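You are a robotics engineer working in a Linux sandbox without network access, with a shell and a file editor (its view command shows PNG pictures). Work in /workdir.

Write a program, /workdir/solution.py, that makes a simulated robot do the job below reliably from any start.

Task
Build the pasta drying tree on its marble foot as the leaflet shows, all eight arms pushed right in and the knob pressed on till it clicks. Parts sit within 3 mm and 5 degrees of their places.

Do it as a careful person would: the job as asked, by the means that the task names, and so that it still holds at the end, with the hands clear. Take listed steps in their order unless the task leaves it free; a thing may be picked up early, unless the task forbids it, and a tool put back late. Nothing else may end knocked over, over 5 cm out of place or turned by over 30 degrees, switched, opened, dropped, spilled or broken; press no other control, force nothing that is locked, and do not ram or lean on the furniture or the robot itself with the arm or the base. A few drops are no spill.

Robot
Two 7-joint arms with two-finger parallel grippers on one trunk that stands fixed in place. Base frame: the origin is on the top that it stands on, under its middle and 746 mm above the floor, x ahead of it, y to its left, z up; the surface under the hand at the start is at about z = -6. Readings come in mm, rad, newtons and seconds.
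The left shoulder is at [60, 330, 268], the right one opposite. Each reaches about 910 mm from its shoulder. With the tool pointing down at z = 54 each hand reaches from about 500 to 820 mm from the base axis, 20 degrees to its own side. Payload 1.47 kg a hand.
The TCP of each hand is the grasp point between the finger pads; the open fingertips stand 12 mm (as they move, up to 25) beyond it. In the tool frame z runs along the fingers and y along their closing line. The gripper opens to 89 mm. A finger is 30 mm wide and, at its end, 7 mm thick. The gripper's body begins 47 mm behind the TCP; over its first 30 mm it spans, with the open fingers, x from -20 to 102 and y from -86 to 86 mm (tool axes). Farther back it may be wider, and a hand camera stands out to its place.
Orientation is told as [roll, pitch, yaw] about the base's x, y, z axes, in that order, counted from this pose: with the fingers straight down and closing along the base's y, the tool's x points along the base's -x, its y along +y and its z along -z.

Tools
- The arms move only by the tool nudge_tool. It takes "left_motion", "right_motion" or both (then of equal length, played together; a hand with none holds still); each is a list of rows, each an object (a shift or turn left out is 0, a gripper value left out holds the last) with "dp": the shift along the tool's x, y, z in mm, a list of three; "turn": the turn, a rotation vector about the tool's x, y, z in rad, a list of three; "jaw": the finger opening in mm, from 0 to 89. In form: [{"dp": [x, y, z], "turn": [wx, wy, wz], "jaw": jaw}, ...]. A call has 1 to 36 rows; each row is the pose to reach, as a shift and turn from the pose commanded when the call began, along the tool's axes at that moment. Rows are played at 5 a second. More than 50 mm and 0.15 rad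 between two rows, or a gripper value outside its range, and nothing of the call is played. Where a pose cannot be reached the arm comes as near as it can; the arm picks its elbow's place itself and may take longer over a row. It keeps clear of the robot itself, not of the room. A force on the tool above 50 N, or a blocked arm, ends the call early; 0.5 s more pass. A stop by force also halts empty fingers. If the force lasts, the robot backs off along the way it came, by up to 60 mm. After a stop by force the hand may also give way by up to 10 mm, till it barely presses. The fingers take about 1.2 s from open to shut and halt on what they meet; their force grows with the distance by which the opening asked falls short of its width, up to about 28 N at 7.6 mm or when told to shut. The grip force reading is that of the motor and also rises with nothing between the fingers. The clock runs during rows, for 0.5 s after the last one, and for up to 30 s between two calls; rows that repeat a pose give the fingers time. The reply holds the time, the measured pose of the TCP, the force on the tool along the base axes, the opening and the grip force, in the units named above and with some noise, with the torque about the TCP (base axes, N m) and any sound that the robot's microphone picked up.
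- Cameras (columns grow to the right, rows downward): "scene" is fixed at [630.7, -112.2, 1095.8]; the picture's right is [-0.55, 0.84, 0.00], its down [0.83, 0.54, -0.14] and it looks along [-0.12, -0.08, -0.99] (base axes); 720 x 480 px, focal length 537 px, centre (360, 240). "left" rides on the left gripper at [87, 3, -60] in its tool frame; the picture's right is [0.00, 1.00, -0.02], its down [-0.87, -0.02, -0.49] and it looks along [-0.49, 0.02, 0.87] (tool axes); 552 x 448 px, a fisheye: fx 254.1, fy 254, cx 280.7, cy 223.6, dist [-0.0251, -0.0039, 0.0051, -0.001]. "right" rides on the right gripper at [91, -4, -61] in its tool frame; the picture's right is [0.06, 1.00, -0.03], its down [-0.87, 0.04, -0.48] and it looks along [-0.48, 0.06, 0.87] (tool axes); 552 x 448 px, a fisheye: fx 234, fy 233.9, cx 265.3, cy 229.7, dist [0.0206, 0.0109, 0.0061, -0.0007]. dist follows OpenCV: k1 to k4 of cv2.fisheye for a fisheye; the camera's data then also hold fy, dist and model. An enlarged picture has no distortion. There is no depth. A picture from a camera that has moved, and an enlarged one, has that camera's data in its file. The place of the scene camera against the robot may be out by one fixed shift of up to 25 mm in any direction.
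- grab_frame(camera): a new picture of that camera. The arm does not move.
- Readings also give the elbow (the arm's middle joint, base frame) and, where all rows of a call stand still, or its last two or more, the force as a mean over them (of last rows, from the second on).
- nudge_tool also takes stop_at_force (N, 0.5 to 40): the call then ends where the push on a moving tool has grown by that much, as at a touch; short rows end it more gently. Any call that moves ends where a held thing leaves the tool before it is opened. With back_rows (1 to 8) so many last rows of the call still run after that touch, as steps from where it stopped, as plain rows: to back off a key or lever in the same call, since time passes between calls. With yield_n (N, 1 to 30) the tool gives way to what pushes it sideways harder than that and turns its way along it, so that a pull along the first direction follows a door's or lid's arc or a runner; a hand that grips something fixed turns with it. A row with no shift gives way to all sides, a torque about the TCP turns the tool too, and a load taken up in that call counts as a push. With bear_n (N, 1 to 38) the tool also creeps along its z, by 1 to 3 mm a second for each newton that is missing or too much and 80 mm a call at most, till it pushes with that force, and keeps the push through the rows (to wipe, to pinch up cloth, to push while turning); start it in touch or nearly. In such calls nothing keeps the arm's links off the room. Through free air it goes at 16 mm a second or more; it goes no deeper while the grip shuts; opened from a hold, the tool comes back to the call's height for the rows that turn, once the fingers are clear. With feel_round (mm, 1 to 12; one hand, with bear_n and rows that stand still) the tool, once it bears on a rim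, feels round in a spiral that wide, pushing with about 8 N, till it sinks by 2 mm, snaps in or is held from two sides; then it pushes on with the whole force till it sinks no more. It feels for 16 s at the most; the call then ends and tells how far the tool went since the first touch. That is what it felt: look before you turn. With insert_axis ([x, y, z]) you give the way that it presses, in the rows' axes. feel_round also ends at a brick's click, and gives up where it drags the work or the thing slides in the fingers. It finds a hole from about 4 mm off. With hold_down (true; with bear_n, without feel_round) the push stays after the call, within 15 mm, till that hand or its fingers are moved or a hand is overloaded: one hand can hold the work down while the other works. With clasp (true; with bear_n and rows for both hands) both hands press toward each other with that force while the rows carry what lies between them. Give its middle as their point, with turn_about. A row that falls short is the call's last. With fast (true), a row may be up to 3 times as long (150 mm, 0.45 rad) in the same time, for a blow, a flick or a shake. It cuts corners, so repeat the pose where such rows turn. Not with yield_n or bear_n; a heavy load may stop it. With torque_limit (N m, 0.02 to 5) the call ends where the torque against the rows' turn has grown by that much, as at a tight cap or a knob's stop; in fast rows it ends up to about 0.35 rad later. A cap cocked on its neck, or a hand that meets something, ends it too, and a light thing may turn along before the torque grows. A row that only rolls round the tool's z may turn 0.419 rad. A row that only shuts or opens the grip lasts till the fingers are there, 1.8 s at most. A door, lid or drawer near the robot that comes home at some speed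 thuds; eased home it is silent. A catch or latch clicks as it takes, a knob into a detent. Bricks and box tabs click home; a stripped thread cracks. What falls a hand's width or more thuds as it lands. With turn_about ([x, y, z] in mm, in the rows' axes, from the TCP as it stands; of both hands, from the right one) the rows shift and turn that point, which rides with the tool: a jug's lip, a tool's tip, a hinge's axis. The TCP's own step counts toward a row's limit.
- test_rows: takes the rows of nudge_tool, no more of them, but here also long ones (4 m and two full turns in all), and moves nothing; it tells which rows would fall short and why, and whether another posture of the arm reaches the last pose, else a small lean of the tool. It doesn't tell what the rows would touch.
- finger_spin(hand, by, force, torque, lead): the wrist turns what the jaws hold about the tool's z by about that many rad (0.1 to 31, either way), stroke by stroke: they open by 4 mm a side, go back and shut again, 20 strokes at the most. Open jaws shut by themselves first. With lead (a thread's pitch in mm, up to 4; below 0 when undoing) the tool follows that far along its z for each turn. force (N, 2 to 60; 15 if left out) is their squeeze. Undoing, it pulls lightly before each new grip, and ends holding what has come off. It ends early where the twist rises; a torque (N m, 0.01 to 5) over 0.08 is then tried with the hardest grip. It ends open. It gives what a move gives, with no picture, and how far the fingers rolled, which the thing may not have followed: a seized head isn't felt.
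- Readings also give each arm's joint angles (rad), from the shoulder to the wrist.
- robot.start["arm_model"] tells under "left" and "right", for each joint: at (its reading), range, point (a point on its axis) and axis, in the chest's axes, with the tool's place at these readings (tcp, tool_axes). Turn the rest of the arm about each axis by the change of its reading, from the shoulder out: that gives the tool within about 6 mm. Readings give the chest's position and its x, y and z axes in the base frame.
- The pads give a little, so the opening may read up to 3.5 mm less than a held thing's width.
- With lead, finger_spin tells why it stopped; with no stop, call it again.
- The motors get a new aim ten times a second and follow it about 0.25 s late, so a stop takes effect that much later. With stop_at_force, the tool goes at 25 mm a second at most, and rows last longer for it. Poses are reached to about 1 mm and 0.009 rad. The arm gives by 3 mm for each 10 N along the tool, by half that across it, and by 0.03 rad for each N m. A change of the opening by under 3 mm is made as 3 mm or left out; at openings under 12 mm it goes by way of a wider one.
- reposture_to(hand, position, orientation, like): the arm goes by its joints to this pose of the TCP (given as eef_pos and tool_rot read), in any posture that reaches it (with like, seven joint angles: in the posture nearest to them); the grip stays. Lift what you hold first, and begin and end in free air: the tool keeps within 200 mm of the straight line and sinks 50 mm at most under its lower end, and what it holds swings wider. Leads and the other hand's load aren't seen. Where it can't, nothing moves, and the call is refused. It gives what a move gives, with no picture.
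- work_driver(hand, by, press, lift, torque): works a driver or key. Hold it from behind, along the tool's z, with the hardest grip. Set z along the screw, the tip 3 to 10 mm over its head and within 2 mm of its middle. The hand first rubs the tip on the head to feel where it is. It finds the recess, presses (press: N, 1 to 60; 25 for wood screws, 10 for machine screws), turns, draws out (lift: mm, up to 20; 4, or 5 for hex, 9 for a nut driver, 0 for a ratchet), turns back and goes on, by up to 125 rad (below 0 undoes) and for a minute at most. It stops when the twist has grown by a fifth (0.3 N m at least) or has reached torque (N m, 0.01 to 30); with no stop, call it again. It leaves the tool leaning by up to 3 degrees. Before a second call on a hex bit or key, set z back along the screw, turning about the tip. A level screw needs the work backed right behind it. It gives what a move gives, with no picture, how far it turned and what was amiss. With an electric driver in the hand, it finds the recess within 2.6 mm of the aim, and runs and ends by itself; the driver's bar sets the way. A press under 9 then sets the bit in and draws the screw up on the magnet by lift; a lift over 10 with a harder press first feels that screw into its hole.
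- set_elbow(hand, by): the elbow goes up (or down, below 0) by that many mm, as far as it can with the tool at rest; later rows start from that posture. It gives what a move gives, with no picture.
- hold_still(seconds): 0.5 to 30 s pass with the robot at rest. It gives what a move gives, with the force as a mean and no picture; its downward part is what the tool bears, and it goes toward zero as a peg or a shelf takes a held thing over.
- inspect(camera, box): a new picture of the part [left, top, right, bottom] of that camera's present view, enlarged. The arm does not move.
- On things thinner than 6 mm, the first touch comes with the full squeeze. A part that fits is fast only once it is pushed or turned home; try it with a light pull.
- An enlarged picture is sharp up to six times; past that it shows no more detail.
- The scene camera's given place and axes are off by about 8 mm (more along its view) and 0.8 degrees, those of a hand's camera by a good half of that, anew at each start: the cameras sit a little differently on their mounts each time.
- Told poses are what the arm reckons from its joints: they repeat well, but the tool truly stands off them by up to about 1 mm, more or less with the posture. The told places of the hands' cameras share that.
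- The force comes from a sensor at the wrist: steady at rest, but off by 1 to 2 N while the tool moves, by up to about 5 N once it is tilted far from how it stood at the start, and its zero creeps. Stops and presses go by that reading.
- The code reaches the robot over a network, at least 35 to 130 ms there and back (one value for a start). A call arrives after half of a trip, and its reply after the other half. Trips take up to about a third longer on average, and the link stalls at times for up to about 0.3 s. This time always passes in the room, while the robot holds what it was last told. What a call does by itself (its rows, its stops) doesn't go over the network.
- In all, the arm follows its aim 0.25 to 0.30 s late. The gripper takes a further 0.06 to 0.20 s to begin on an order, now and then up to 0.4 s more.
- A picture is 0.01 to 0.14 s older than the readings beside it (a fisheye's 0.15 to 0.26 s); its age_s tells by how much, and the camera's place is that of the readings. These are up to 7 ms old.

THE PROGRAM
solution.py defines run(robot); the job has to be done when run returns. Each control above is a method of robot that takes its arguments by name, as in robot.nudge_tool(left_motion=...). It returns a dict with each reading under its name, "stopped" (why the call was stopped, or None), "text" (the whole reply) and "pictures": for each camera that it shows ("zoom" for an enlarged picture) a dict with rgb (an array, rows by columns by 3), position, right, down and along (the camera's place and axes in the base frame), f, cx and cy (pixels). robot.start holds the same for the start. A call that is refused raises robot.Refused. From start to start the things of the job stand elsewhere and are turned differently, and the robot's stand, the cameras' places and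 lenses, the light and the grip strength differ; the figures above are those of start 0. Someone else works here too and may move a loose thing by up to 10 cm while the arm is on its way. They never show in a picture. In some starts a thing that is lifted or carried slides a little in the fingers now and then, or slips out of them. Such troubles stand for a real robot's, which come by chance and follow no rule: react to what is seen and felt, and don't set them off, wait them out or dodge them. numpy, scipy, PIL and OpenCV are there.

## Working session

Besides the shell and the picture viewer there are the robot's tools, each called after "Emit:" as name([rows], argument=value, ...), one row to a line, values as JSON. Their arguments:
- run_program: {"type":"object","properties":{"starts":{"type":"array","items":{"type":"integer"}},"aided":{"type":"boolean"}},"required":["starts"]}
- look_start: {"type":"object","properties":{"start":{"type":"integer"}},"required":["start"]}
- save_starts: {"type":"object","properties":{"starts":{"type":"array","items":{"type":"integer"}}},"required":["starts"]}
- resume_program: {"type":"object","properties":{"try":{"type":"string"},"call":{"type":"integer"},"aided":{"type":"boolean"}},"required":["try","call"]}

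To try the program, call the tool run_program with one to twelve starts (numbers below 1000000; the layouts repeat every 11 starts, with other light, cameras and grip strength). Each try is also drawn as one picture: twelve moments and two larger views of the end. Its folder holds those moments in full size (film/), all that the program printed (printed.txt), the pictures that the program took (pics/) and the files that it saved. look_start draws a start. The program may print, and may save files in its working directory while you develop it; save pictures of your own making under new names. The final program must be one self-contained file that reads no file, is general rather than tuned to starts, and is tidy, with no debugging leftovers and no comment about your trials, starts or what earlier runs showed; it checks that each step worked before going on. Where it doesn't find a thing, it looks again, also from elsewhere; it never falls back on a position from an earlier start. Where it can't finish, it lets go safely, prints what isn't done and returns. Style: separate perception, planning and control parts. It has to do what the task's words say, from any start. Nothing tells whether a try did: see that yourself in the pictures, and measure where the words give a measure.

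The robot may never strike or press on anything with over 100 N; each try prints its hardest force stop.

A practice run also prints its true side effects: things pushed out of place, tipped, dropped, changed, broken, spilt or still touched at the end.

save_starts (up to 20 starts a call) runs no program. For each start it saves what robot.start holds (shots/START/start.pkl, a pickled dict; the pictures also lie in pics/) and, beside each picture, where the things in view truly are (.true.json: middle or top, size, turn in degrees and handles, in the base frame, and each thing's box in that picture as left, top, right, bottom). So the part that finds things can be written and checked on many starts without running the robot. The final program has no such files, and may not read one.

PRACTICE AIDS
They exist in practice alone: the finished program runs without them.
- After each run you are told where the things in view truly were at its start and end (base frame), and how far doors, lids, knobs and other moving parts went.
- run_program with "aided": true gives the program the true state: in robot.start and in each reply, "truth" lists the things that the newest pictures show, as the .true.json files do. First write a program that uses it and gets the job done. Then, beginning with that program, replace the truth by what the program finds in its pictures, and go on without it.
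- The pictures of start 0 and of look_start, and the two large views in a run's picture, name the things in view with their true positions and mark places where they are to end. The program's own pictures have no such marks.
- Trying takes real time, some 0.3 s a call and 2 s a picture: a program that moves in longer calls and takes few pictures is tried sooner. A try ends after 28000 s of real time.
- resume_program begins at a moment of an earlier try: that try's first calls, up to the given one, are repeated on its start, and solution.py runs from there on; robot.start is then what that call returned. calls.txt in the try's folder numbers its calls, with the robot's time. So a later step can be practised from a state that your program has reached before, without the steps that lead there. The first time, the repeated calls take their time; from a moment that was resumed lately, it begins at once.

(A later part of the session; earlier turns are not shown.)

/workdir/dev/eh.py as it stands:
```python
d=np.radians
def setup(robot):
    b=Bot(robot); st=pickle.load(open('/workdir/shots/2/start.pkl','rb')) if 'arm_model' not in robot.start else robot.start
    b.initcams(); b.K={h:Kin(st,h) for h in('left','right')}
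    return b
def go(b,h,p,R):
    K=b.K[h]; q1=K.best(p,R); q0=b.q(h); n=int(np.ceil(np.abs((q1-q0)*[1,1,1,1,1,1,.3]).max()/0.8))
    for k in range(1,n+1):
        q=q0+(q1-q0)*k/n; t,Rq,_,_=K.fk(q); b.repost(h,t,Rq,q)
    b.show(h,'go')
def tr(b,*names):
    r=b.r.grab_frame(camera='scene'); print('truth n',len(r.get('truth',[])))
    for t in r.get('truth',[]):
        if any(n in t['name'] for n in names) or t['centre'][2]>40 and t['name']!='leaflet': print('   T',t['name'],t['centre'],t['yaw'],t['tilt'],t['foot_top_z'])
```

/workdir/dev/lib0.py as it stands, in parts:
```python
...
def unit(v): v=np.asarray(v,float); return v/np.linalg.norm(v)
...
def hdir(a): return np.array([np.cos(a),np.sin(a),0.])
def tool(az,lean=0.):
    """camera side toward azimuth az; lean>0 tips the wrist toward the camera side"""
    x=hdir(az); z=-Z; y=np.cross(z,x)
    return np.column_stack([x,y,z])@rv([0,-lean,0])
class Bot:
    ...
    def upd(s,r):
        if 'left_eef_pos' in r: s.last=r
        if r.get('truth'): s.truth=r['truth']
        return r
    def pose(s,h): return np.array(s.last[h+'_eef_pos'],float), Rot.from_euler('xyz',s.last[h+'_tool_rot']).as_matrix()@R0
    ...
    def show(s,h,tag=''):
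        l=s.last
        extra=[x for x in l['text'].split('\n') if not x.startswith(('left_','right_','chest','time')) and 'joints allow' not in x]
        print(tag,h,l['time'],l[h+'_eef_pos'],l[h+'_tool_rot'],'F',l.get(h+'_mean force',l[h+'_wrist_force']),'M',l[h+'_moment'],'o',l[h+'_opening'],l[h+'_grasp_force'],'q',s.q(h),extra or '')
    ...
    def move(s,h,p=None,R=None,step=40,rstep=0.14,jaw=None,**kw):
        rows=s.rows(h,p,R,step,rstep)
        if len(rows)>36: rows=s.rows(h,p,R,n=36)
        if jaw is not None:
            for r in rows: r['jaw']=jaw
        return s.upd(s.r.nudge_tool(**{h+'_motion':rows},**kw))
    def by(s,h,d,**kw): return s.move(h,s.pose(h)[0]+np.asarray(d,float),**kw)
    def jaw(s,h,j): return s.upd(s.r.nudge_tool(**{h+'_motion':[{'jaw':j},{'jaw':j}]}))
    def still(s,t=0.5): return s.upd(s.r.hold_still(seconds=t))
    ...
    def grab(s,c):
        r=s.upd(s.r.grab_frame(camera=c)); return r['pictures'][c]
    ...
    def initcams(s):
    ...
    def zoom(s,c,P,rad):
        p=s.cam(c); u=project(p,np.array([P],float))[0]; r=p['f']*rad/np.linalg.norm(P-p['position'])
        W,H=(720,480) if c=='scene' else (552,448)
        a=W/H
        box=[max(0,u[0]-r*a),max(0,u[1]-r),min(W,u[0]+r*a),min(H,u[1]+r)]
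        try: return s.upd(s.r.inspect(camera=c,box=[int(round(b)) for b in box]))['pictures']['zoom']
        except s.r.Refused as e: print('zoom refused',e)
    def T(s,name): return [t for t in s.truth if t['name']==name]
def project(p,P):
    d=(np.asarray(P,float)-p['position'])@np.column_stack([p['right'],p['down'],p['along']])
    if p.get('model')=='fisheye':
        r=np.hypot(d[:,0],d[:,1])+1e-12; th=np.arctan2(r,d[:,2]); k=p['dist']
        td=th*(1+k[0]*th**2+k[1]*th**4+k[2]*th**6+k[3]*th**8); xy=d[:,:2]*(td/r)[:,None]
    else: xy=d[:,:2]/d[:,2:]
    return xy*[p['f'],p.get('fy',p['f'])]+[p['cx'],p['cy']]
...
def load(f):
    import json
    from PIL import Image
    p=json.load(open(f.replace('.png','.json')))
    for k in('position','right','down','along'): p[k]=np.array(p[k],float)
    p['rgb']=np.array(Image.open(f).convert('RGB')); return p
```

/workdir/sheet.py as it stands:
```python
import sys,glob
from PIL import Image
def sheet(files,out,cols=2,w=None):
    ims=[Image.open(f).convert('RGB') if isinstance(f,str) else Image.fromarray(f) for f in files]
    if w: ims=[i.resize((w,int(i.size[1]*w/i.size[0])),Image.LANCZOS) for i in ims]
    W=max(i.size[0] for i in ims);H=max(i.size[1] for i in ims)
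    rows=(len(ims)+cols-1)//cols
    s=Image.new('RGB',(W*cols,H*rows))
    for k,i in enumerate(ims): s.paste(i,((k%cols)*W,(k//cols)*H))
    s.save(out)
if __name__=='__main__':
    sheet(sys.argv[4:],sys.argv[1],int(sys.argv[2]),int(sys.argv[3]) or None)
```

View /workdir/pics/a.png

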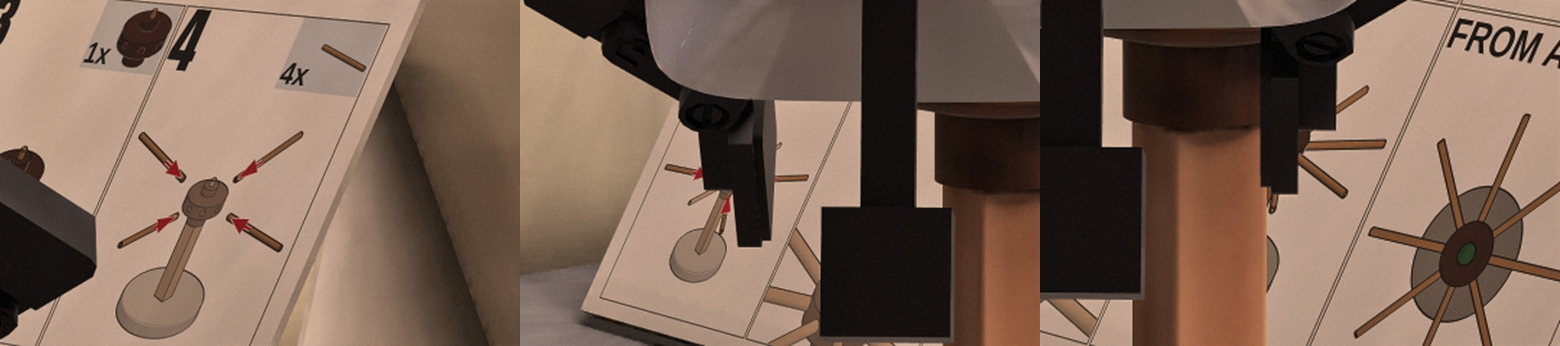

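View /workdir/pics/b.png

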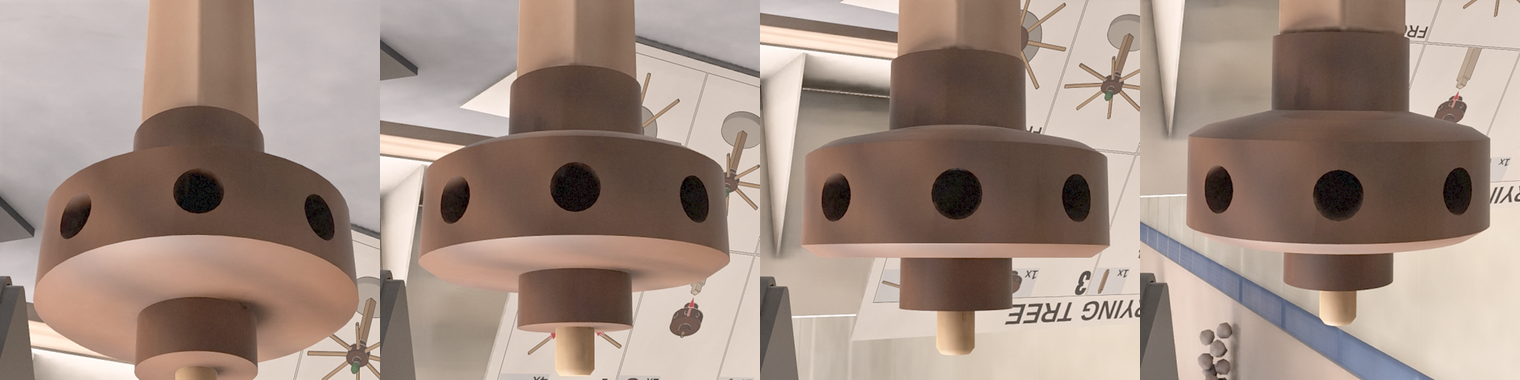

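```bash
cd /workdir; cat > dev/m1.py <<'E'
import sys,glob; sys.path.insert(0,'dev')
from lib0 import *
from PIL import Image
fs=sorted(glob.glob('/workdir/runs/010_start2/pics/*zoom.png'))[-2:]
out=[]
for f in fs:
    p=load(f); c=np.array([366,-97.5,149.]); n=unit((p['position']-c)*[1,1,0]); e=np.cross(Z,n); s=0.931
    print(p['position'],np.linalg.norm((p['position']-c)[:2])/s,(p['position']-c)[2]/s)
    g=np.mgrid[0:800,0:800]; P=c+(e*((g[1]-400)/8)[...,None]+Z*((720-g[0])/8)[...,None])*s
    uv=project(p,P.reshape(-1,3)).reshape(800,800,2).astype(np.float32)-0.5
    im=cv2.remap((255*(p['rgb']/255.)**0.5).astype(np.uint8),uv[...,0],uv[...,1],cv2.INTER_CUBIC)
    for k in range(0,800,80): im[k,::4]=(0,255,255); im[::4,k]=(0,255,255)
    out.append(im)
Image.fromarray(np.hstack(out)).save('pics/a.png')
E
python3 dev/m1.py; tail -1 runs/010_start2/calls.txt
```

```text
[433.2  97.8 196.2] 221.84528744597588 50.69817400644467
[434.   96.5 166.9] 220.80813285126078 19.22663802363051
83 79.6 s grab_frame
```

View /workdir/pics/a.png

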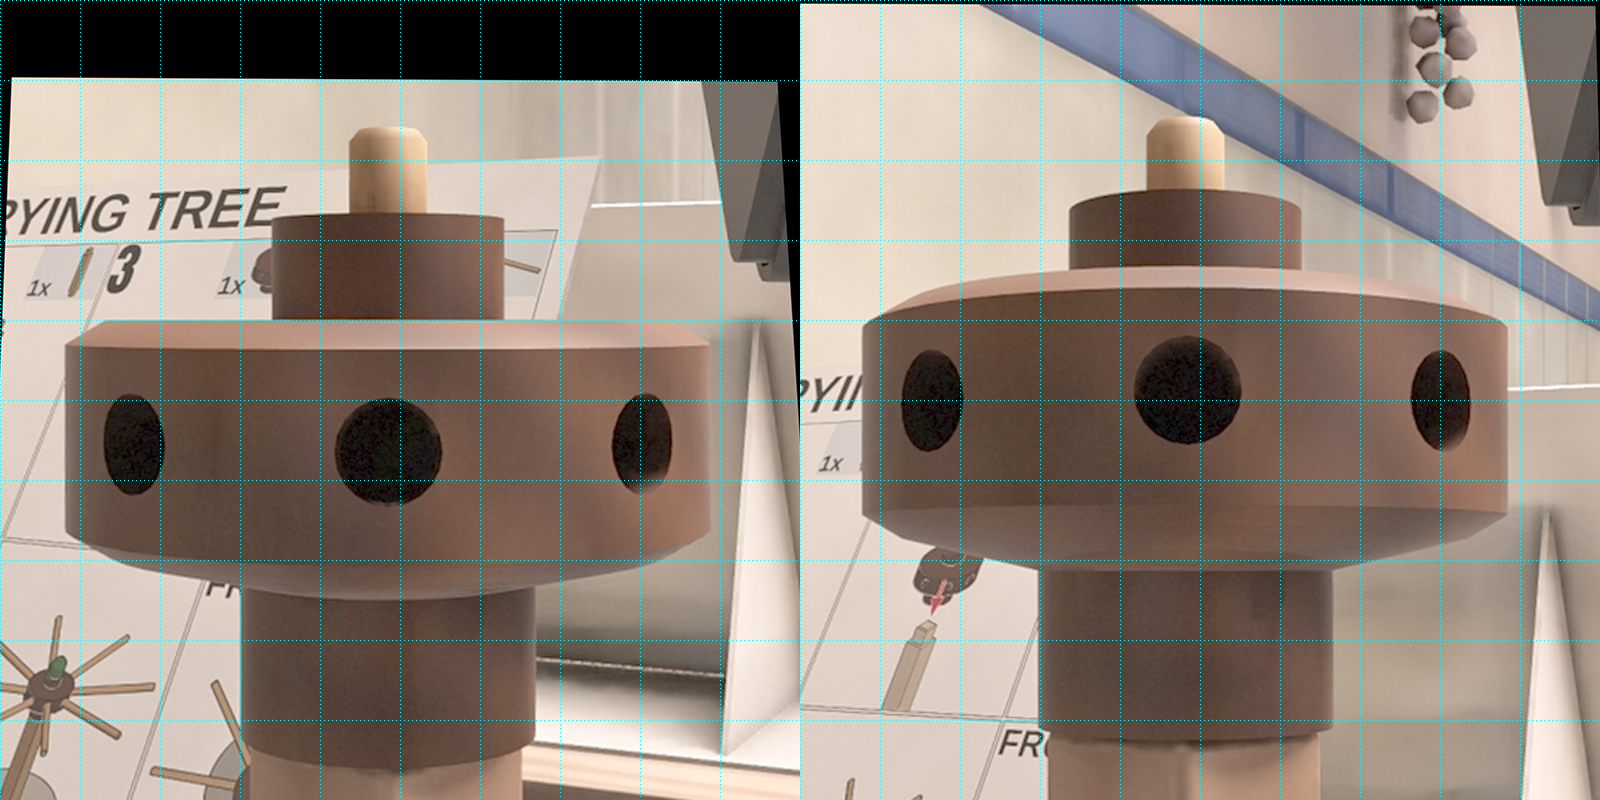

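```bash
cd /workdir; cat > dev/e5.py <<'E'
def run(robot):
    b=setup(robot); s=0.931; T=-6.; h='left'
    b.by(h,[0,100,30])
    go(b,'right',[380,-400,200],tool(d(70),d(30))); b.grab('right')
    for u in ([-40,0,-50],[-130,0,60]):
        b.zoom('right',np.array([335,-550,110.])+np.array(u),70)
    R=tool(d(221),d(-35)); a=hdir(d(221)); c=np.array([224,126,10.2]); g=c+Z*17-a*20
    go(b,h,g+Z*100,R); b.jaw(h,30); tr(b)
    b.move(h,g,R,step=20); b.move(h,g,R); b.grab(h); b.jaw(h,0); b.show(h,'shut'); b.zoom('scene',g,60); p,Rg=b.pose(h)
    tip=Rg.T@(c+a*74.5-p); tip[1]=0; ax=Rg.T@a
    b.by(h,[0,0,220]); b.still(); b.show(h,'lift')
    t=d(6); az=d(71); R=tool(az+np.pi,d(-35)+t); out=hdir(az)*np.cos(t)+Z*np.sin(t); print(R@ax,out)
    hole=np.array([366,-97.5,149+40*s])+hdir(az)*40*s
    b.move(h,hole+out*30-R@tip,R); b.move(h,hole+out*5-R@tip,R,step=10);b.move(h,hole+out*5-R@tip,R); b.show(h,'pre'); b.grab(h); b.zoom(h,hole,30); tr(b)
    b.by(h,-out*35,step=2,stop_at_force=2); b.show(h,'push'); print(((b.pose(h)[0]+R@tip)-hole)@out)
    for k in range(5):
        b.by(h,-out*1.5); b.still(); b.show(h,'step'); print(((b.pose(h)[0]+R@tip)-hole)@out)
    b.zoom(h,hole,30); tr(b)
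E
cat dev/lib0.py dev/kin0.py dev/eh.py dev/e5.py > solution.py
```

```text
(no output)
```

Emit:
resume_program(try="010_start2", call=83, aided=true)

```text
start 2: the program ran to its end; ended at 116 s after 37 calls; force stops 0; side effects: yd tree arm5 is still touched; picture: runs/011_start2/film.png
truly, at the start (base frame, mm): marble foot middle [366.0, -98.0, 6.0], turned 26.0 degrees; square post middle [376.0, 114.0, 6.0], turned 41.0 degrees; round head middle [484.0, -317.0, 30.0], turned 143.0 degrees; dowel arm middle [678.0, -294.0, 10.0], turned -135.0 degrees; dowel arm middle [664.0, -272.0, 10.0], turned -135.0 degrees; dowel arm middle [623.0, -239.0, 10.0], turned -135.0 degrees; dowel arm middle [595.0, -211.0, 10.0], turned -135.0 degrees; dowel arm middle [224.0, 126.0, 10.0], turned -139.0 degrees; dowel arm middle [198.0, 156.0, 10.0], turned -139.0 degrees; dowel arm middle [172.0, 186.0, 10.0], turned -139.0 degrees; dowel arm middle [138.0, 232.0, 6.0], turned -145.0 degrees; green knob middle [182.0, -158.0, 8.0], turned 26.0 degrees; dowel rest middle [636.0, -253.0, 2.0], turned 135.0 degrees; leaflet middle [335.0, -579.0, 124.0], turned 128.0 degrees; dowel rest middle [185.0, 171.0, 2.0], turned 131.0 degrees
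truly, at the end (base frame, mm): marble foot middle [366.0, -98.0, 6.0], turned 26.0 degrees; square post middle [364.0, -103.0, 85.0], turned -154.0 degrees; round head middle [363.0, -108.0, 187.0], turned 116.0 degrees; dowel arm middle [678.0, -294.0, 10.0], turned -135.0 degrees; dowel arm middle [664.0, -272.0, 10.0], turned -135.0 degrees; dowel arm middle [623.0, -239.0, 10.0], turned -135.0 degrees; dowel arm middle [595.0, -211.0, 10.0], turned -135.0 degrees; dowel arm middle [398.0, -9.0, 194.0], turned -109.0 degrees; dowel arm middle [199.0, 156.0, 10.0], turned -139.0 degrees; dowel arm middle [173.0, 185.0, 10.0], turned -139.0 degrees; dowel arm middle [138.0, 232.0, 6.0], turned -145.0 degrees; green knob middle [182.0, -158.0, 8.0], turned 26.0 degrees; leaflet middle [335.0, -579.0, 124.0], turned 128.0 degrees; dowel rest middle [186.0, 171.0, 2.0], turned 131.0 degrees; dowel rest middle [636.0, -253.0, 2.0], turned 135.0 degrees
q [ 0.12 -0.29 -0.02  2.45 -0.5   1.26 -0.9 ] 
go left 89.9 [238.8, 139.4, 126.8] [-0.007, 0.61, 0.71] F [-0.6, -0.2, -0.7] M [-0.04, -0.01, 0.01] o 60.5 0.0 q [ 0.39 -0.36  0.    2.76  0.61  1.13 -2.41] 
truth n 15
   T square post [366.0, -98.0, 84.0] -154.0 180 [0.0, 167.0]
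   T round head [366.0, -97.0, 185.0] 116.0 0 [149.0, 221.0]
shut left 95.8 [239.1, 138.8, 27.5] [-0.002, 0.613, 0.712] F [-0.35, 0.23, 1.96] M [-0.01, -0.09, -0.01] o 10.0 27.9 q [ 0.44  0.    0.02  2.78  0.81  0.82 -2.68] 
lift left 98.9 [238.4, 138.6, 246.7] [0.0, 0.613, 0.714] F [-0.53, 0.12, -0.76] M [-0.07, -0.03, 0.04] o 10.0 27.8 q [ 0.38 -0.57 -0.03  2.56  0.51  1.49 -2.21] 
[-0.32 -0.94 -0.11] [0.32 0.94 0.1 ]
pre left 102.7 [409.9, 28.5, 213.5] [0.0, 0.504, 1.239] F [-0.8, 0.1, -0.6] M [-0.06, -0.07, 0.05] o 10.0 28.3 q [ 0.39 -0.07  0.12  2.23  0.62  0.98 -1.75] 
truth n 15
   T square post [366.0, -98.0, 84.0] -154.0 180 [0.0, 167.0]
   T round head [366.0, -97.0, 185.0] 116.0 0 [149.0, 221.0]
   T dowel arm [404.0, 12.0, 194.0] -109.0 6 [181.0, 208.0]
push left 105.7 [404.6, 14.5, 212.7] [0.0, 0.504, 1.239] F [-0.5, 0.4, -0.1] M [-0.08, -0.05, 0.04] o 10.0 27.9 q [ 0.41 -0.06  0.13  2.23  0.63  0.96 -1.72] ["stopped in row 10 (left hand): the force on the tool changed by as much as was asked; the commanded pose now lies on the row's line, as far along as the tool got"]
-10.710952364788731
step left 107.7 [404.3, 13.1, 212.7] [-0.001, 0.509, 1.237] F [-0.34, 0.78, 1.81] M [-0.25, 0.0, 0.04] o 10.0 27.3 q [ 0.41 -0.06  0.13  2.23  0.63  0.96 -1.73] 
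-12.124562258476745
step left 109.6 [404.2, 11.9, 212.7] [-0.001, 0.509, 1.237] F [-0.16, 1.18, 2.49] M [-0.25, 0.01, 0.03] o 10.0 28.5 q [ 0.41 -0.06  0.14  2.23  0.63  0.95 -1.73] 
-13.285347435374101
step left 111.5 [403.8, 10.8, 212.7] [-0.001, 0.509, 1.237] F [-0.2, 1.63, 2.4] M [-0.25, 0.01, 0.02] o 10.0 27.8 q [ 0.41 -0.06  0.14  2.23  0.63  0.95 -1.72] 
-14.44923411709305
step left 113.3 [403.6, 9.5, 213.1] [-0.001, 0.509, 1.239] F [0.05, 2.42, 2.48] M [-0.26, 0.04, 0.0] o 10.0 28.1 q [ 0.41 -0.06  0.14  2.23  0.63  0.95 -1.72] 
-15.694620267078665
step left 115.2 [403.4, 8.3, 212.5] [-0.001, 0.509, 1.239] F [0.07, 2.75, 2.92] M [-0.25, 0.05, -0.01] o 10.0 28.2 q [ 0.41 -0.05  0.14  2.23  0.63  0.95 -1.72] 
-16.95050098774086
truth n 15
   T square post [364.0, -103.0, 85.0] -154.0 176 [0.0, 169.0]
   T round head [363.0, -108.0, 187.0] 116.0 1 [150.0, 223.0]
   T dowel arm [398.0, -9.0, 194.0] -109.0 5 [182.0, 205.0]
```

```bash
cd /workdir; P=runs/011_start2/pics; head -12 runs/011_start2/printed.txt; python3 sheet.py pics/a.png 4 400 $(ls $P/*.png | grep -v scene| tail -8); tail -1 runs/011_start2/calls.txt
```

```text
go right 84.2 [379.6, -400.4, 199.7] [-0.005, -0.522, -1.918] F [-0.6, 0.0, 1.6] M [0.11, -0.11, 0.05] o 59.9 0.1 q [ 0.12 -0.29 -0.02  2.45 -0.5   1.26 -0.9 ] 
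go left 89.9 [238.8, 139.4, 126.8] [-0.007, 0.61, 0.71] F [-0.6, -0.2, -0.7] M [-0.04, -0.01, 0.01] o 60.5 0.0 q [ 0.39 -0.36  0.    2.76  0.61  1.13 -2.41] 
truth n 15
   T square post [366.0, -98.0, 84.0] -154.0 180 [0.0, 167.0]
   T round head [366.0, -97.0, 185.0] 116.0 0 [149.0, 221.0]
shut left 95.8 [239.1, 138.8, 27.5] [-0.002, 0.613, 0.712] F [-0.35, 0.23, 1.96] M [-0.01, -0.09, -0.01] o 10.0 27.9 q [ 0.44  0.    0.02  2.78  0.81  0.82 -2.68] 
lift left 98.9 [238.4, 138.6, 246.7] [0.0, 0.613, 0.714] F [-0.53, 0.12, -0.76] M [-0.07, -0.03, 0.04] o 10.0 27.8 q [ 0.38 -0.57 -0.03  2.56  0.51  1.49 -2.21] 
[-0.32 -0.94 -0.11] [0.32 0.94 0.1 ]
pre left 102.7 [409.9, 28.5, 213.5] [0.0, 0.504, 1.239] F [-0.8, 0.1, -0.6] M [-0.06, -0.07, 0.05] o 10.0 28.3 q [ 0.39 -0.07  0.12  2.23  0.62  0.98 -1.75] 
truth n 15
   T square post [366.0, -98.0, 84.0] -154.0 180 [0.0, 167.0]
   T round head [366.0, -97.0, 185.0] 116.0 0 [149.0, 221.0]
120 115.5 s grab_frame
```

View /workdir/pics/a.png

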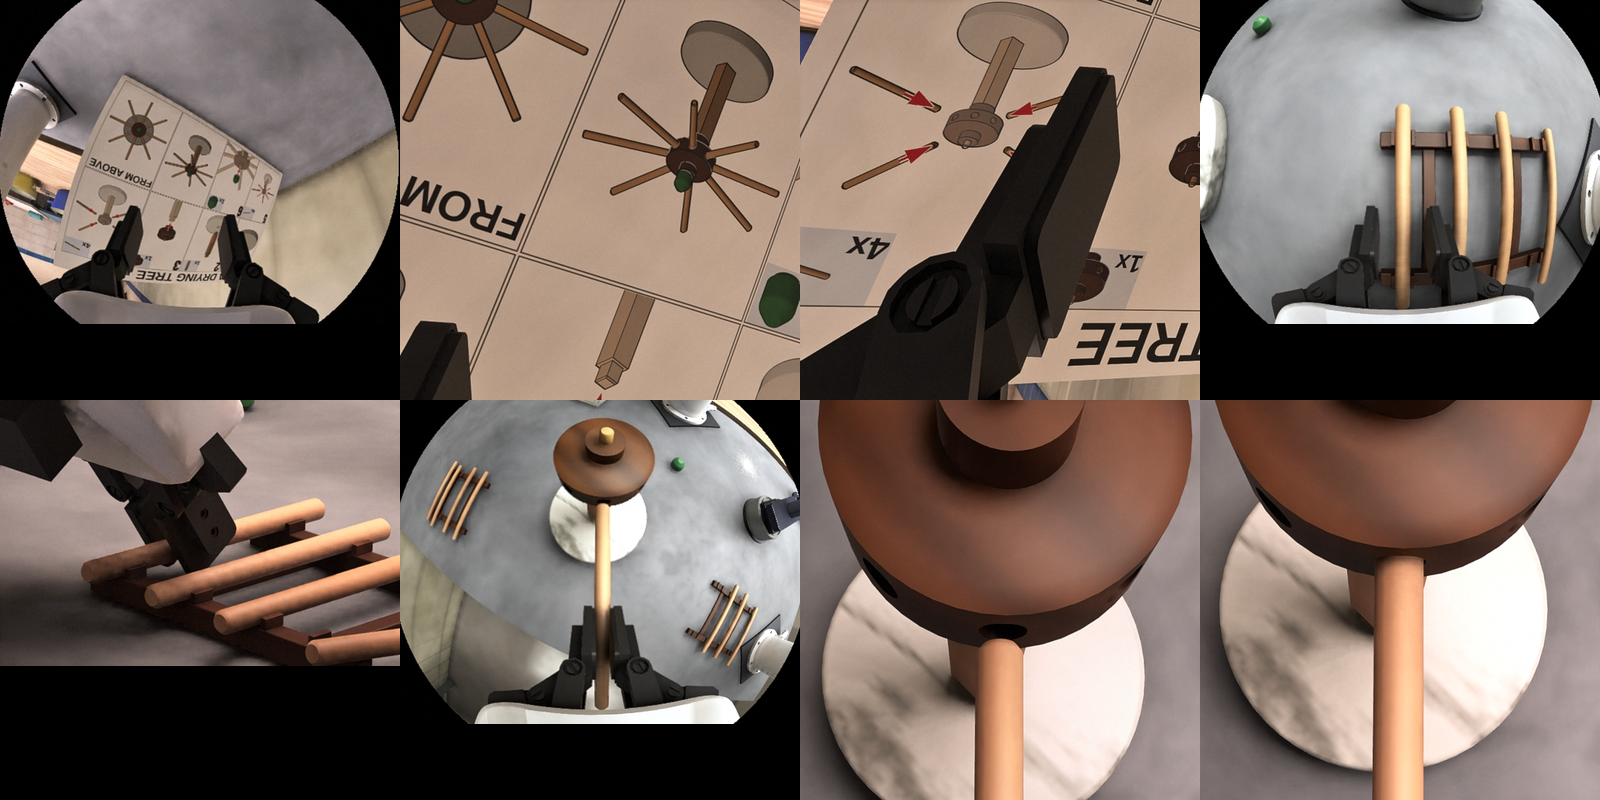

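```bash
cd /workdir; cat > dev/e6.py <<'E'
def run(robot):
    b=setup(robot); s=0.931; T=-6.; h='left'; o='right'
    b.by(h,[0,100,30])
    R=tool(d(221),d(-50)); a=hdir(d(221)); c=np.array([224,126,10.2]); g=c+Z*15-a*20
    go(b,h,g+Z*100,R); b.jaw(h,26)
    b.move(h,g,R,step=20); b.move(h,g,R); b.jaw(h,0); b.show(h,'shut'); b.zoom('scene',g,60); p,Rg=b.pose(h)
    tip=Rg.T@(c+a*74.5-p); tip[1]=0; ax=Rg.T@a
    b.by(h,[0,0,220])
    Rh=tool(d(71-80)); top=np.array([366,-97.5,149+53*s+26.5])
    go(b,o,top+Z*60,Rh); b.jaw(o,45); b.move(o,top,Rh,step=20); b.move(o,top,Rh); b.jaw(o,0); b.show(o,'hold')
    t=d(6); az=d(71); R=tool(az+np.pi,d(-50)+t); out=hdir(az)*np.cos(t)+Z*np.sin(t)
    hole=np.array([366,-97.5,149+40*s])+hdir(az)*40*s
    b.move(h,hole+out*30-R@tip,R); b.move(h,hole+out*5-R@tip,R,step=10);b.move(h,hole+out*5-R@tip,R); b.still(); b.show(h,'pre'); b.grab(h); b.zoom(h,hole,30); b.grab(o); b.zoom(o,hole,30); tr(b)
    b.by(h,-out*40,step=2,stop_at_force=6); print(b.last['stopped'],((b.pose(h)[0]+R@tip)-hole)@out)
    for k in range(5):
        b.by(h,-out*1.5); b.still(); print(((b.pose(h)[0]+R@tip)-hole)@out,b.last[h+'_mean force'],b.last[h+'_moment'],b.last[o+'_mean force'],b.last[o+'_moment'],b.pose(o)[0])
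    b.zoom(h,hole,30); tr(b)
    b.by(h,out*4); b.jaw(h,26); b.move(h,b.pose(h)[0]-R[:,2]*50); tr(b)
    b.jaw(o,45); b.by(o,[0,0,50]); b.still(2); tr(b); b.zoom('scene',hole,120)
E
cat dev/lib0.py dev/kin0.py dev/eh.py dev/e6.py > solution.py
```

```text
(no output)
```

Emit:
resume_program(try="010_start2", call=83, aided=true)

```text
start 2: the program ran to its end; ended at 129 s after 47 calls; force stops 0; side effects: none; picture: runs/012_start2/film.png
truly, at the start (base frame, mm): marble foot middle [366.0, -98.0, 6.0], turned 26.0 degrees; square post middle [376.0, 114.0, 6.0], turned 41.0 degrees; round head middle [484.0, -317.0, 30.0], turned 143.0 degrees; dowel arm middle [678.0, -294.0, 10.0], turned -135.0 degrees; dowel arm middle [664.0, -272.0, 10.0], turned -135.0 degrees; dowel arm middle [623.0, -239.0, 10.0], turned -135.0 degrees; dowel arm middle [595.0, -211.0, 10.0], turned -135.0 degrees; dowel arm middle [224.0, 126.0, 10.0], turned -139.0 degrees; dowel arm middle [198.0, 156.0, 10.0], turned -139.0 degrees; dowel arm middle [172.0, 186.0, 10.0], turned -139.0 degrees; dowel arm middle [138.0, 232.0, 6.0], turned -145.0 degrees; green knob middle [182.0, -158.0, 8.0], turned 26.0 degrees; dowel rest middle [636.0, -253.0, 2.0], turned 135.0 degrees; leaflet middle [335.0, -579.0, 124.0], turned 128.0 degrees; dowel rest middle [185.0, 171.0, 2.0], turned 131.0 degrees
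truly, at the end (base frame, mm): marble foot middle [366.0, -98.0, 6.0], turned 26.0 degrees; square post middle [366.0, -98.0, 84.0], turned -154.0 degrees; round head middle [366.0, -98.0, 185.0], turned 116.0 degrees; dowel arm middle [678.0, -294.0, 10.0], turned -135.0 degrees; dowel arm middle [664.0, -272.0, 10.0], turned -135.0 degrees; dowel arm middle [623.0, -239.0, 10.0], turned -135.0 degrees; dowel arm middle [595.0, -211.0, 10.0], turned -135.0 degrees; dowel arm middle [400.0, 1.0, 194.0], turned -109.0 degrees; dowel arm middle [200.0, 156.0, 10.0], turned -138.0 degrees; dowel arm middle [175.0, 187.0, 10.0], turned -138.0 degrees; dowel arm middle [108.0, 273.0, -1.0], turned -142.0 degrees; green knob middle [182.0, -158.0, 8.0], turned 26.0 degrees; dowel rest middle [187.0, 171.0, 2.0], turned 131.0 degrees; dowel rest middle [636.0, -253.0, 2.0], turned 135.0 degrees
go left 86.6 [238.6, 138.6, 124.8] [0.004, 0.871, 0.717] F [-0.4, -0.2, -0.5] M [-0.04, 0.01, 0.01] o 60.5 0.0 q [ 0.17 -0.15  0.08  2.66  0.72  1.31 -2.62] 
shut left 92.3 [240.6, 139.4, 25.1] [-0.016, 0.871, 0.707] F [-1.2, 0.91, 5.22] M [-0.16, 0.1, 0.08] o 10.0 28.4 q [ 0.26  0.2   0.02  2.65  0.84  1.04 -2.86] 
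go right 96.5 [366.2, -97.6, 284.6] [-0.002, -0.004, 2.985] F [0.0, -0.2, 0.0] M [0.03, 0.0, 0.0] o 59.9 0.0 q [ 0.62 -0.32  0.02  2.2   0.01  1.26  0.8 ] 
hold right 102.2 [366.1, -96.8, 224.7] [0.005, 0.005, 2.985] F [-0.34, -0.16, 0.1] M [0.04, -0.05, 0.0] o 27.5 27.9 q [ 0.62 -0.28  0.04  2.34  0.    1.08  0.81] 
pre left 107.2 [410.0, 30.9, 211.4] [0.005, 0.766, 1.243] F [-0.46, -0.2, -0.88] M [-0.07, -0.01, 0.02] o 10.0 28.5 q [ 0.29 -0.03  0.1   2.26  0.91  1.08 -2.03] 
truth n 14
   T square post [366.0, -98.0, 84.0] -154.0 180 [0.0, 168.0]
   T round head [366.0, -97.0, 185.0] 116.0 0 [149.0, 221.0]
   T dowel arm [404.0, 14.0, 195.0] -109.0 6 [182.0, 208.0]
stopped in row 11 (left hand): the force on the tool changed by as much as was asked; the commanded pose now lies on the row's line, as far along as the tool got -8.650759181973894
-9.051921876637348 [0.92, 2.27, -1.18] [-0.08, -0.01, 0.08] [-1.54, -1.77, 0.41] [-0.02, -0.04, 0.03] [366.1 -98.4 225.1]
-9.16477988388429 [1.16, 3.68, -1.07] [-0.07, -0.02, 0.05] [-1.71, -3.05, 0.84] [-0.07, -0.01, 0.02] [366.1 -98.9 225.2]
-9.764463210056684 [1.71, 5.47, -1.08] [-0.05, -0.03, 0.03] [-2.16, -4.52, 1.55] [-0.1, 0.01, 0.03] [366.  -99.3 225.5]
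-10.323483482784011 [1.57, 7.2, 0.26] [-0.08, 0.01, -0.02] [-1.81, -5.9, 2.05] [-0.2, 0.0, -0.01] [ 366.4 -100.   225.6]
-10.731997518952598 [1.94, 8.36, 0.41] [-0.08, 0.01, -0.02] [-2.13, -6.89, 2.52] [-0.2, 0.01, 0.0] [ 366.4 -100.4  225.7]
truth n 14
   T square post [366.0, -100.0, 84.0] -154.0 179 [0.0, 168.0]
   T round head [366.0, -101.0, 186.0] 116.0 1 [149.0, 222.0]
   T dowel arm [400.0, -2.0, 194.0] -109.0 6 [180.0, 207.0]
truth n 14
   T square post [366.0, -98.0, 84.0] -154.0 180 [0.0, 167.0]
   T round head [366.0, -98.0, 185.0] 116.0 0 [149.0, 221.0]
   T dowel arm [400.0, 1.0, 194.0] -109.0 7 [180.0, 208.0]
truth n 14
   T square post [366.0, -98.0, 84.0] -154.0 180 [0.0, 167.0]
   T round head [366.0, -98.0, 185.0] 116.0 0 [149.0, 221.0]
   T dowel arm [400.0, 1.0, 194.0] -109.0 7 [180.0, 208.0]
```

```bash
cd /workdir; P=runs/012_start2/pics; python3 sheet.py pics/a.png 4 400 $(ls $P/*.png | grep -v scene| tail -7); tail -1 runs/012_start2/calls.txt
```

```text
130 128.7 s inspect
```

View /workdir/pics/a.png

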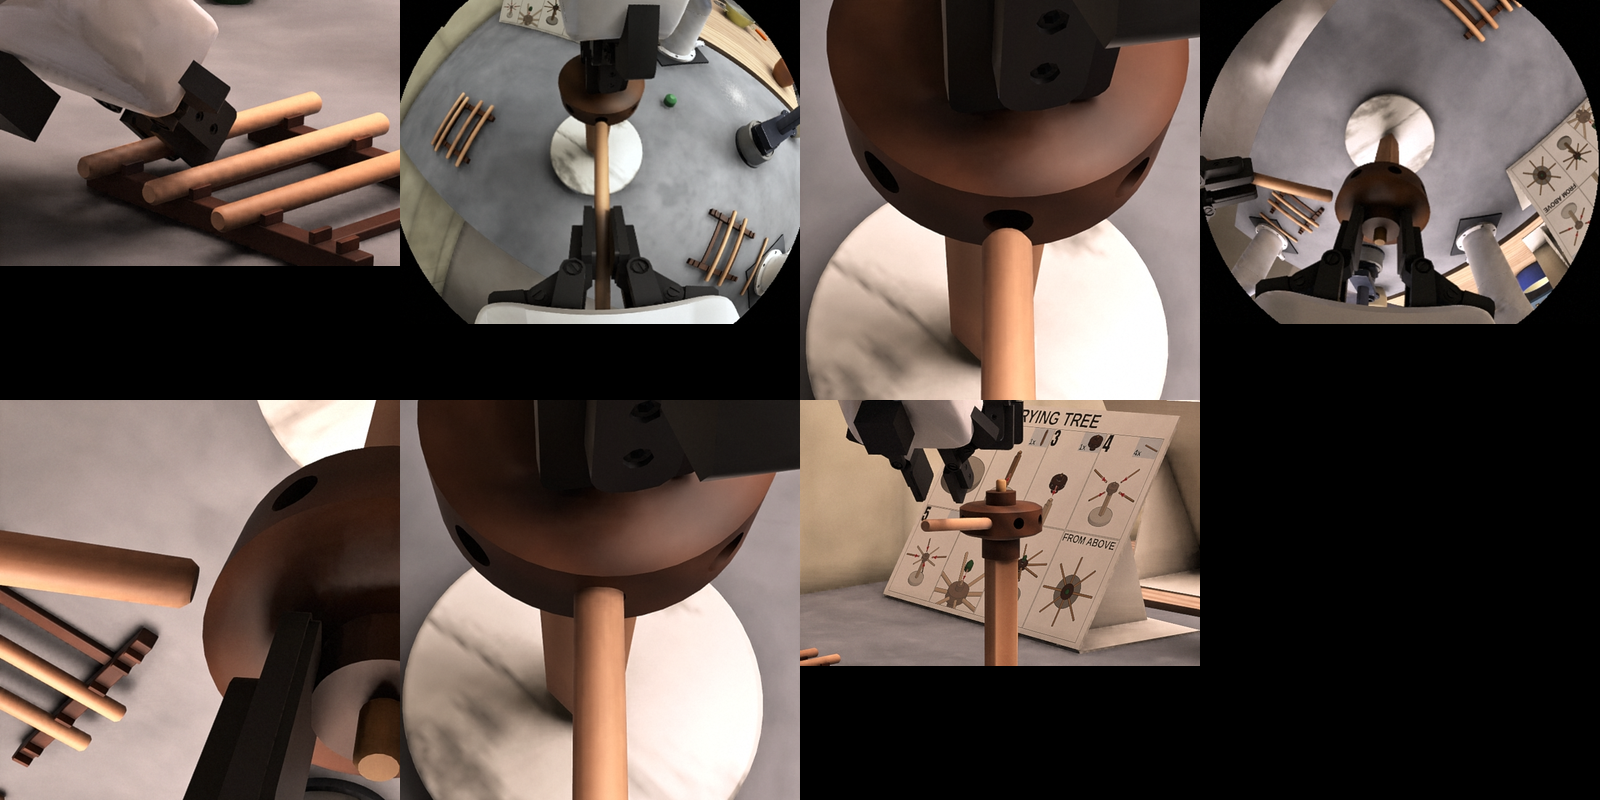

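```bash
cd /workdir; sed -n '100,112p' runs/012_start2/calls.txt | tr '\n' ';'; cat > dev/e7.py <<'E'
def run(robot):
    b=Bot(robot); b.still(); b.initcams(); s=0.931; T=-6.; h='left'; o='right'
    az=d(71); t=d(6); out=hdir(az)*np.cos(t)+Z*np.sin(t); hole=np.array([366,-97.5,149+40*s])+hdir(az)*40*s
    p,R=b.pose(h); tip=R.T@(hole+out*5-p)
    def rep(): 
        p,R=b.pose(h); e=p+R@tip-hole
        print('%.1f'%(e@out),'%.1f'%(e@np.cross(out,R[:,1])),b.last[h+'_mean force'],b.last[h+'_moment'],b.last[o+'_mean force'],b.pose(o)[0])
    for tt in (9,12,15):
        t=d(tt); R=tool(az+np.pi,d(-50)+t); out=hdir(az)*np.cos(t)+Z*np.sin(t)
        b.move(h,hole+out*5-R@tip,R,step=10);b.move(h,hole+out*5-R@tip,R); b.still(); print('tilt',tt); rep()
        b.by(h,-out*40,step=2,stop_at_force=6); b.still(); rep()
        for k in range(4):
            b.by(h,-out*2.5); b.still(); rep()
        tr(b)
        b.move(h,hole+out*5-R@tip,R,step=3); b.still(); rep()
E
cat dev/lib0.py dev/kin0.py dev/eh.py dev/e7.py > solution.py
```

```text
100 104.0 s nudge_tool;101 105.3 s nudge_tool;102 106.1 s nudge_tool;103 107.2 s hold_still;104 107.3 s grab_frame;105 107.4 s inspect;106 107.5 s grab_frame;107 107.6 s inspect;108 107.7 s grab_frame;109 110.4 s nudge_tool;110 111.2 s nudge_tool;111 112.3 s hold_still;112 113.1 s nudge_tool;
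```

Emit:
resume_program(try="012_start2", call=103, aided=true)

```text
start 2: the program ran to its end; ended at 162 s after 52 calls; force stops 0; side effects: yd tree head is still touched; yd tree arm5 is still touched; picture: runs/013_start2/film.png
truly, at the start (base frame, mm): marble foot middle [366.0, -98.0, 6.0], turned 26.0 degrees; square post middle [376.0, 114.0, 6.0], turned 41.0 degrees; round head middle [484.0, -317.0, 30.0], turned 143.0 degrees; dowel arm middle [678.0, -294.0, 10.0], turned -135.0 degrees; dowel arm middle [664.0, -272.0, 10.0], turned -135.0 degrees; dowel arm middle [623.0, -239.0, 10.0], turned -135.0 degrees; dowel arm middle [595.0, -211.0, 10.0], turned -135.0 degrees; dowel arm middle [224.0, 126.0, 10.0], turned -139.0 degrees; dowel arm middle [198.0, 156.0, 10.0], turned -139.0 degrees; dowel arm middle [172.0, 186.0, 10.0], turned -139.0 degrees; dowel arm middle [138.0, 232.0, 6.0], turned -145.0 degrees; green knob middle [182.0, -158.0, 8.0], turned 26.0 degrees; dowel rest middle [636.0, -253.0, 2.0], turned 135.0 degrees; leaflet middle [335.0, -579.0, 124.0], turned 128.0 degrees; dowel rest middle [185.0, 171.0, 2.0], turned 131.0 degrees
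truly, at the end (base frame, mm): marble foot middle [366.0, -98.0, 6.0], turned 26.0 degrees; square post middle [366.0, -100.0, 84.0], turned -154.0 degrees; round head middle [366.0, -102.0, 186.0], turned 116.0 degrees; dowel arm middle [678.0, -294.0, 10.0], turned -135.0 degrees; dowel arm middle [664.0, -272.0, 10.0], turned -135.0 degrees; dowel arm middle [623.0, -239.0, 10.0], turned -135.0 degrees; dowel arm middle [595.0, -211.0, 10.0], turned -135.0 degrees; dowel arm middle [400.0, 5.0, 205.0], turned -109.0 degrees; dowel arm middle [200.0, 156.0, 10.0], turned -138.0 degrees; dowel arm middle [175.0, 187.0, 10.0], turned -138.0 degrees; dowel arm middle [108.0, 273.0, -1.0], turned -142.0 degrees; green knob middle [182.0, -158.0, 8.0], turned 26.0 degrees; dowel rest middle [187.0, 171.0, 2.0], turned 131.0 degrees; dowel rest middle [636.0, -253.0, 2.0], turned 135.0 degrees
.28, -0.06, 0.18] [366.1 -96.8 224.8]
-9.0 -0.3 [-0.39, 0.54, -0.62] [-0.08, -0.03, 0.05] [-0.38, -0.17, 0.01] [366.3 -98.7 225.2]
-9.6 -0.0 [0.41, 3.36, 1.04] [-0.16, 0.02, 0.0] [-0.7, -2.48, 0.51] [366.4 -99.3 225.4]
-10.4 0.1 [0.91, 5.73, 1.39] [-0.13, 0.01, -0.02] [-1.15, -4.49, 1.39] [ 366.3 -100.   225.6]
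-11.4 -0.0 [1.23, 8.36, 2.78] [-0.13, 0.03, -0.05] [-1.46, -6.7, 2.35] [ 366.4 -101.3  225.7]
-12.0 -0.1 [1.47, 11.01, 3.18] [-0.07, 0.05, -0.1] [-1.96, -8.34, 2.93] [ 366.3 -101.5  225.7]
truth n 14
   T square post [366.0, -100.0, 84.0] -154.0 178 [0.0, 168.0]
   T round head [366.0, -102.0, 186.0] 116.0 1 [149.0, 223.0]
   T dowel arm [400.0, -3.0, 197.0] -109.0 9 [180.0, 213.0]
-5.5 0.0 [0.3, -6.46, -1.18] [-0.24, -0.05, 0.26] [-0.94, 6.4, -0.11] [365.6 -95.6 226.1]
tilt 12
5.4 -0.0 [-0.48, 0.0, -0.64] [-0.05, -0.04, 0.04] [-0.26, 0.25, -0.71] [366.3 -98.7 225. ]
-10.8 0.5 [-0.56, 0.92, -0.85] [-0.11, -0.05, 0.07] [-0.36, -0.03, 0.0] [ 366.7 -100.3  225.4]
-11.5 0.6 [-0.13, 3.72, 0.55] [-0.15, -0.05, 0.04] [-0.6, -2.29, 0.78] [ 366.9 -101.3  225.7]
-12.2 0.5 [0.26, 5.62, 0.84] [-0.14, -0.05, 0.02] [-0.99, -4.03, 1.48] [ 366.7 -101.8  225.6]
-13.0 0.9 [0.63, 9.07, 2.73] [-0.09, 0.0, -0.07] [-1.31, -6.34, 2.25] [ 366.5 -102.8  225.8]
-13.8 1.3 [0.86, 11.3, 3.17] [-0.03, 0.02, -0.1] [-1.69, -7.91, 2.64] [ 366.8 -103.2  225.9]
truth n 14
   T square post [366.0, -101.0, 84.0] -154.0 178 [0.0, 169.0]
   T round head [366.0, -104.0, 186.0] 116.0 1 [150.0, 223.0]
   T dowel arm [400.0, -6.0, 200.0] -109.0 12 [180.0, 221.0]
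-6.1 0.8 [0.29, -8.51, -1.09] [-0.28, -0.06, 0.31] [-1.13, 8.32, -0.64] [365.8 -96.2 226.6]
tilt 15
4.6 0.5 [-0.71, 0.39, -1.12] [-0.15, -0.05, 0.06] [-0.26, 0.4, -0.67] [ 366.6 -100.7  225.1]
-11.2 0.5 [0.83, 0.81, -1.1] [-0.14, -0.06, 0.18] [-1.62, 0.03, 0.09] [ 366.3 -101.6  225.5]
-11.9 0.7 [1.5, 3.07, -0.49] [-0.1, -0.05, 0.15] [-2.3, -1.95, 0.79] [ 366.4 -102.5  225.7]
-12.4 1.2 [1.94, 5.13, 0.99] [-0.14, -0.01, 0.11] [-2.38, -3.59, 1.47] [ 366.9 -103.2  225.7]
-13.2 0.8 [2.06, 7.86, 2.13] [-0.15, 0.0, 0.07] [-2.74, -5.31, 2.08] [ 366.6 -104.   226.3]
-14.0 0.5 [2.6, 10.7, 2.61] [-0.06, 0.0, 0.01] [-3.36, -7.39, 2.82] [ 366.5 -104.5  226.1]
truth n 14
   T square post [366.0, -101.0, 84.0] -154.0 177 [0.0, 169.0]
   T round head [366.0, -105.0, 186.0] 116.0 1 [150.0, 223.0]
   T dowel arm [399.0, -7.0, 203.0] -109.0 14 [180.0, 225.0]
-2.3 0.2 [-0.49, 0.15, -1.11] [-0.12, -0.03, 0.04] [-0.06, 0.42, -0.33] [ 366.6 -101.8  225.7]
```

```bash
cd /workdir; cat > dev/e7.py <<'E'
def run(robot):
    b=Bot(robot); b.still(); b.initcams(); s=0.931; T=-6.; h='left'; o='right'
    az=d(71); t=d(6); out=hdir(az)*np.cos(t)+Z*np.sin(t); hole=np.array([366,-97.5,149+40*s])+hdir(az)*40*s
    p,R=b.pose(h); tip=R.T@(hole+out*5-p); o0=b.pose(o)[0]
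    def rep(): 
        p,R=b.pose(h); e=p+R@tip-hole
        print('%.1f'%(e@out),'%.1f'%((b.pose(o)[0]-o0)@out),'%.1f'%(e@np.cross(out,R[:,1])),b.last[h+'_mean force'],b.last[h+'_moment'],b.last[o+'_mean force'],b.last[o+'_opening'],[x for x in b.last['text'].split('\n') if 'sound' in x or 'click' in x])
    def both(k):
        r=b.upd(robot.nudge_tool(left_motion=[{'dp':(b.pose(h)[1].T@-out*k).tolist()}]*3,right_motion=[{'dp':(b.pose(o)[1].T@hdir(az)*k*0.5).tolist()}]*3))
        print([x for x in r['text'].split('\n') if not x.startswith(('left','right','chest','time'))] or '',end='')
    t=d(7); R=tool(az+np.pi,d(-50)+t); out=hdir(az)*np.cos(t)+Z*np.sin(t)
    b.move(h,hole+out*5-R@tip,R,step=10);b.move(h,hole+out*5-R@tip,R); b.still(); rep()
    b.by(h,-out*11,step=2); b.still(); rep()
    for k in range(24):
        both(2); rep()
        if np.linalg.norm(b.last[h+'_mean force'])>32: break
    tr(b); b.zoom('scene',hole,120); b.grab(o)
E
cat dev/lib0.py dev/kin0.py dev/eh.py dev/e7.py > solution.py
```

```text
(no output)
```

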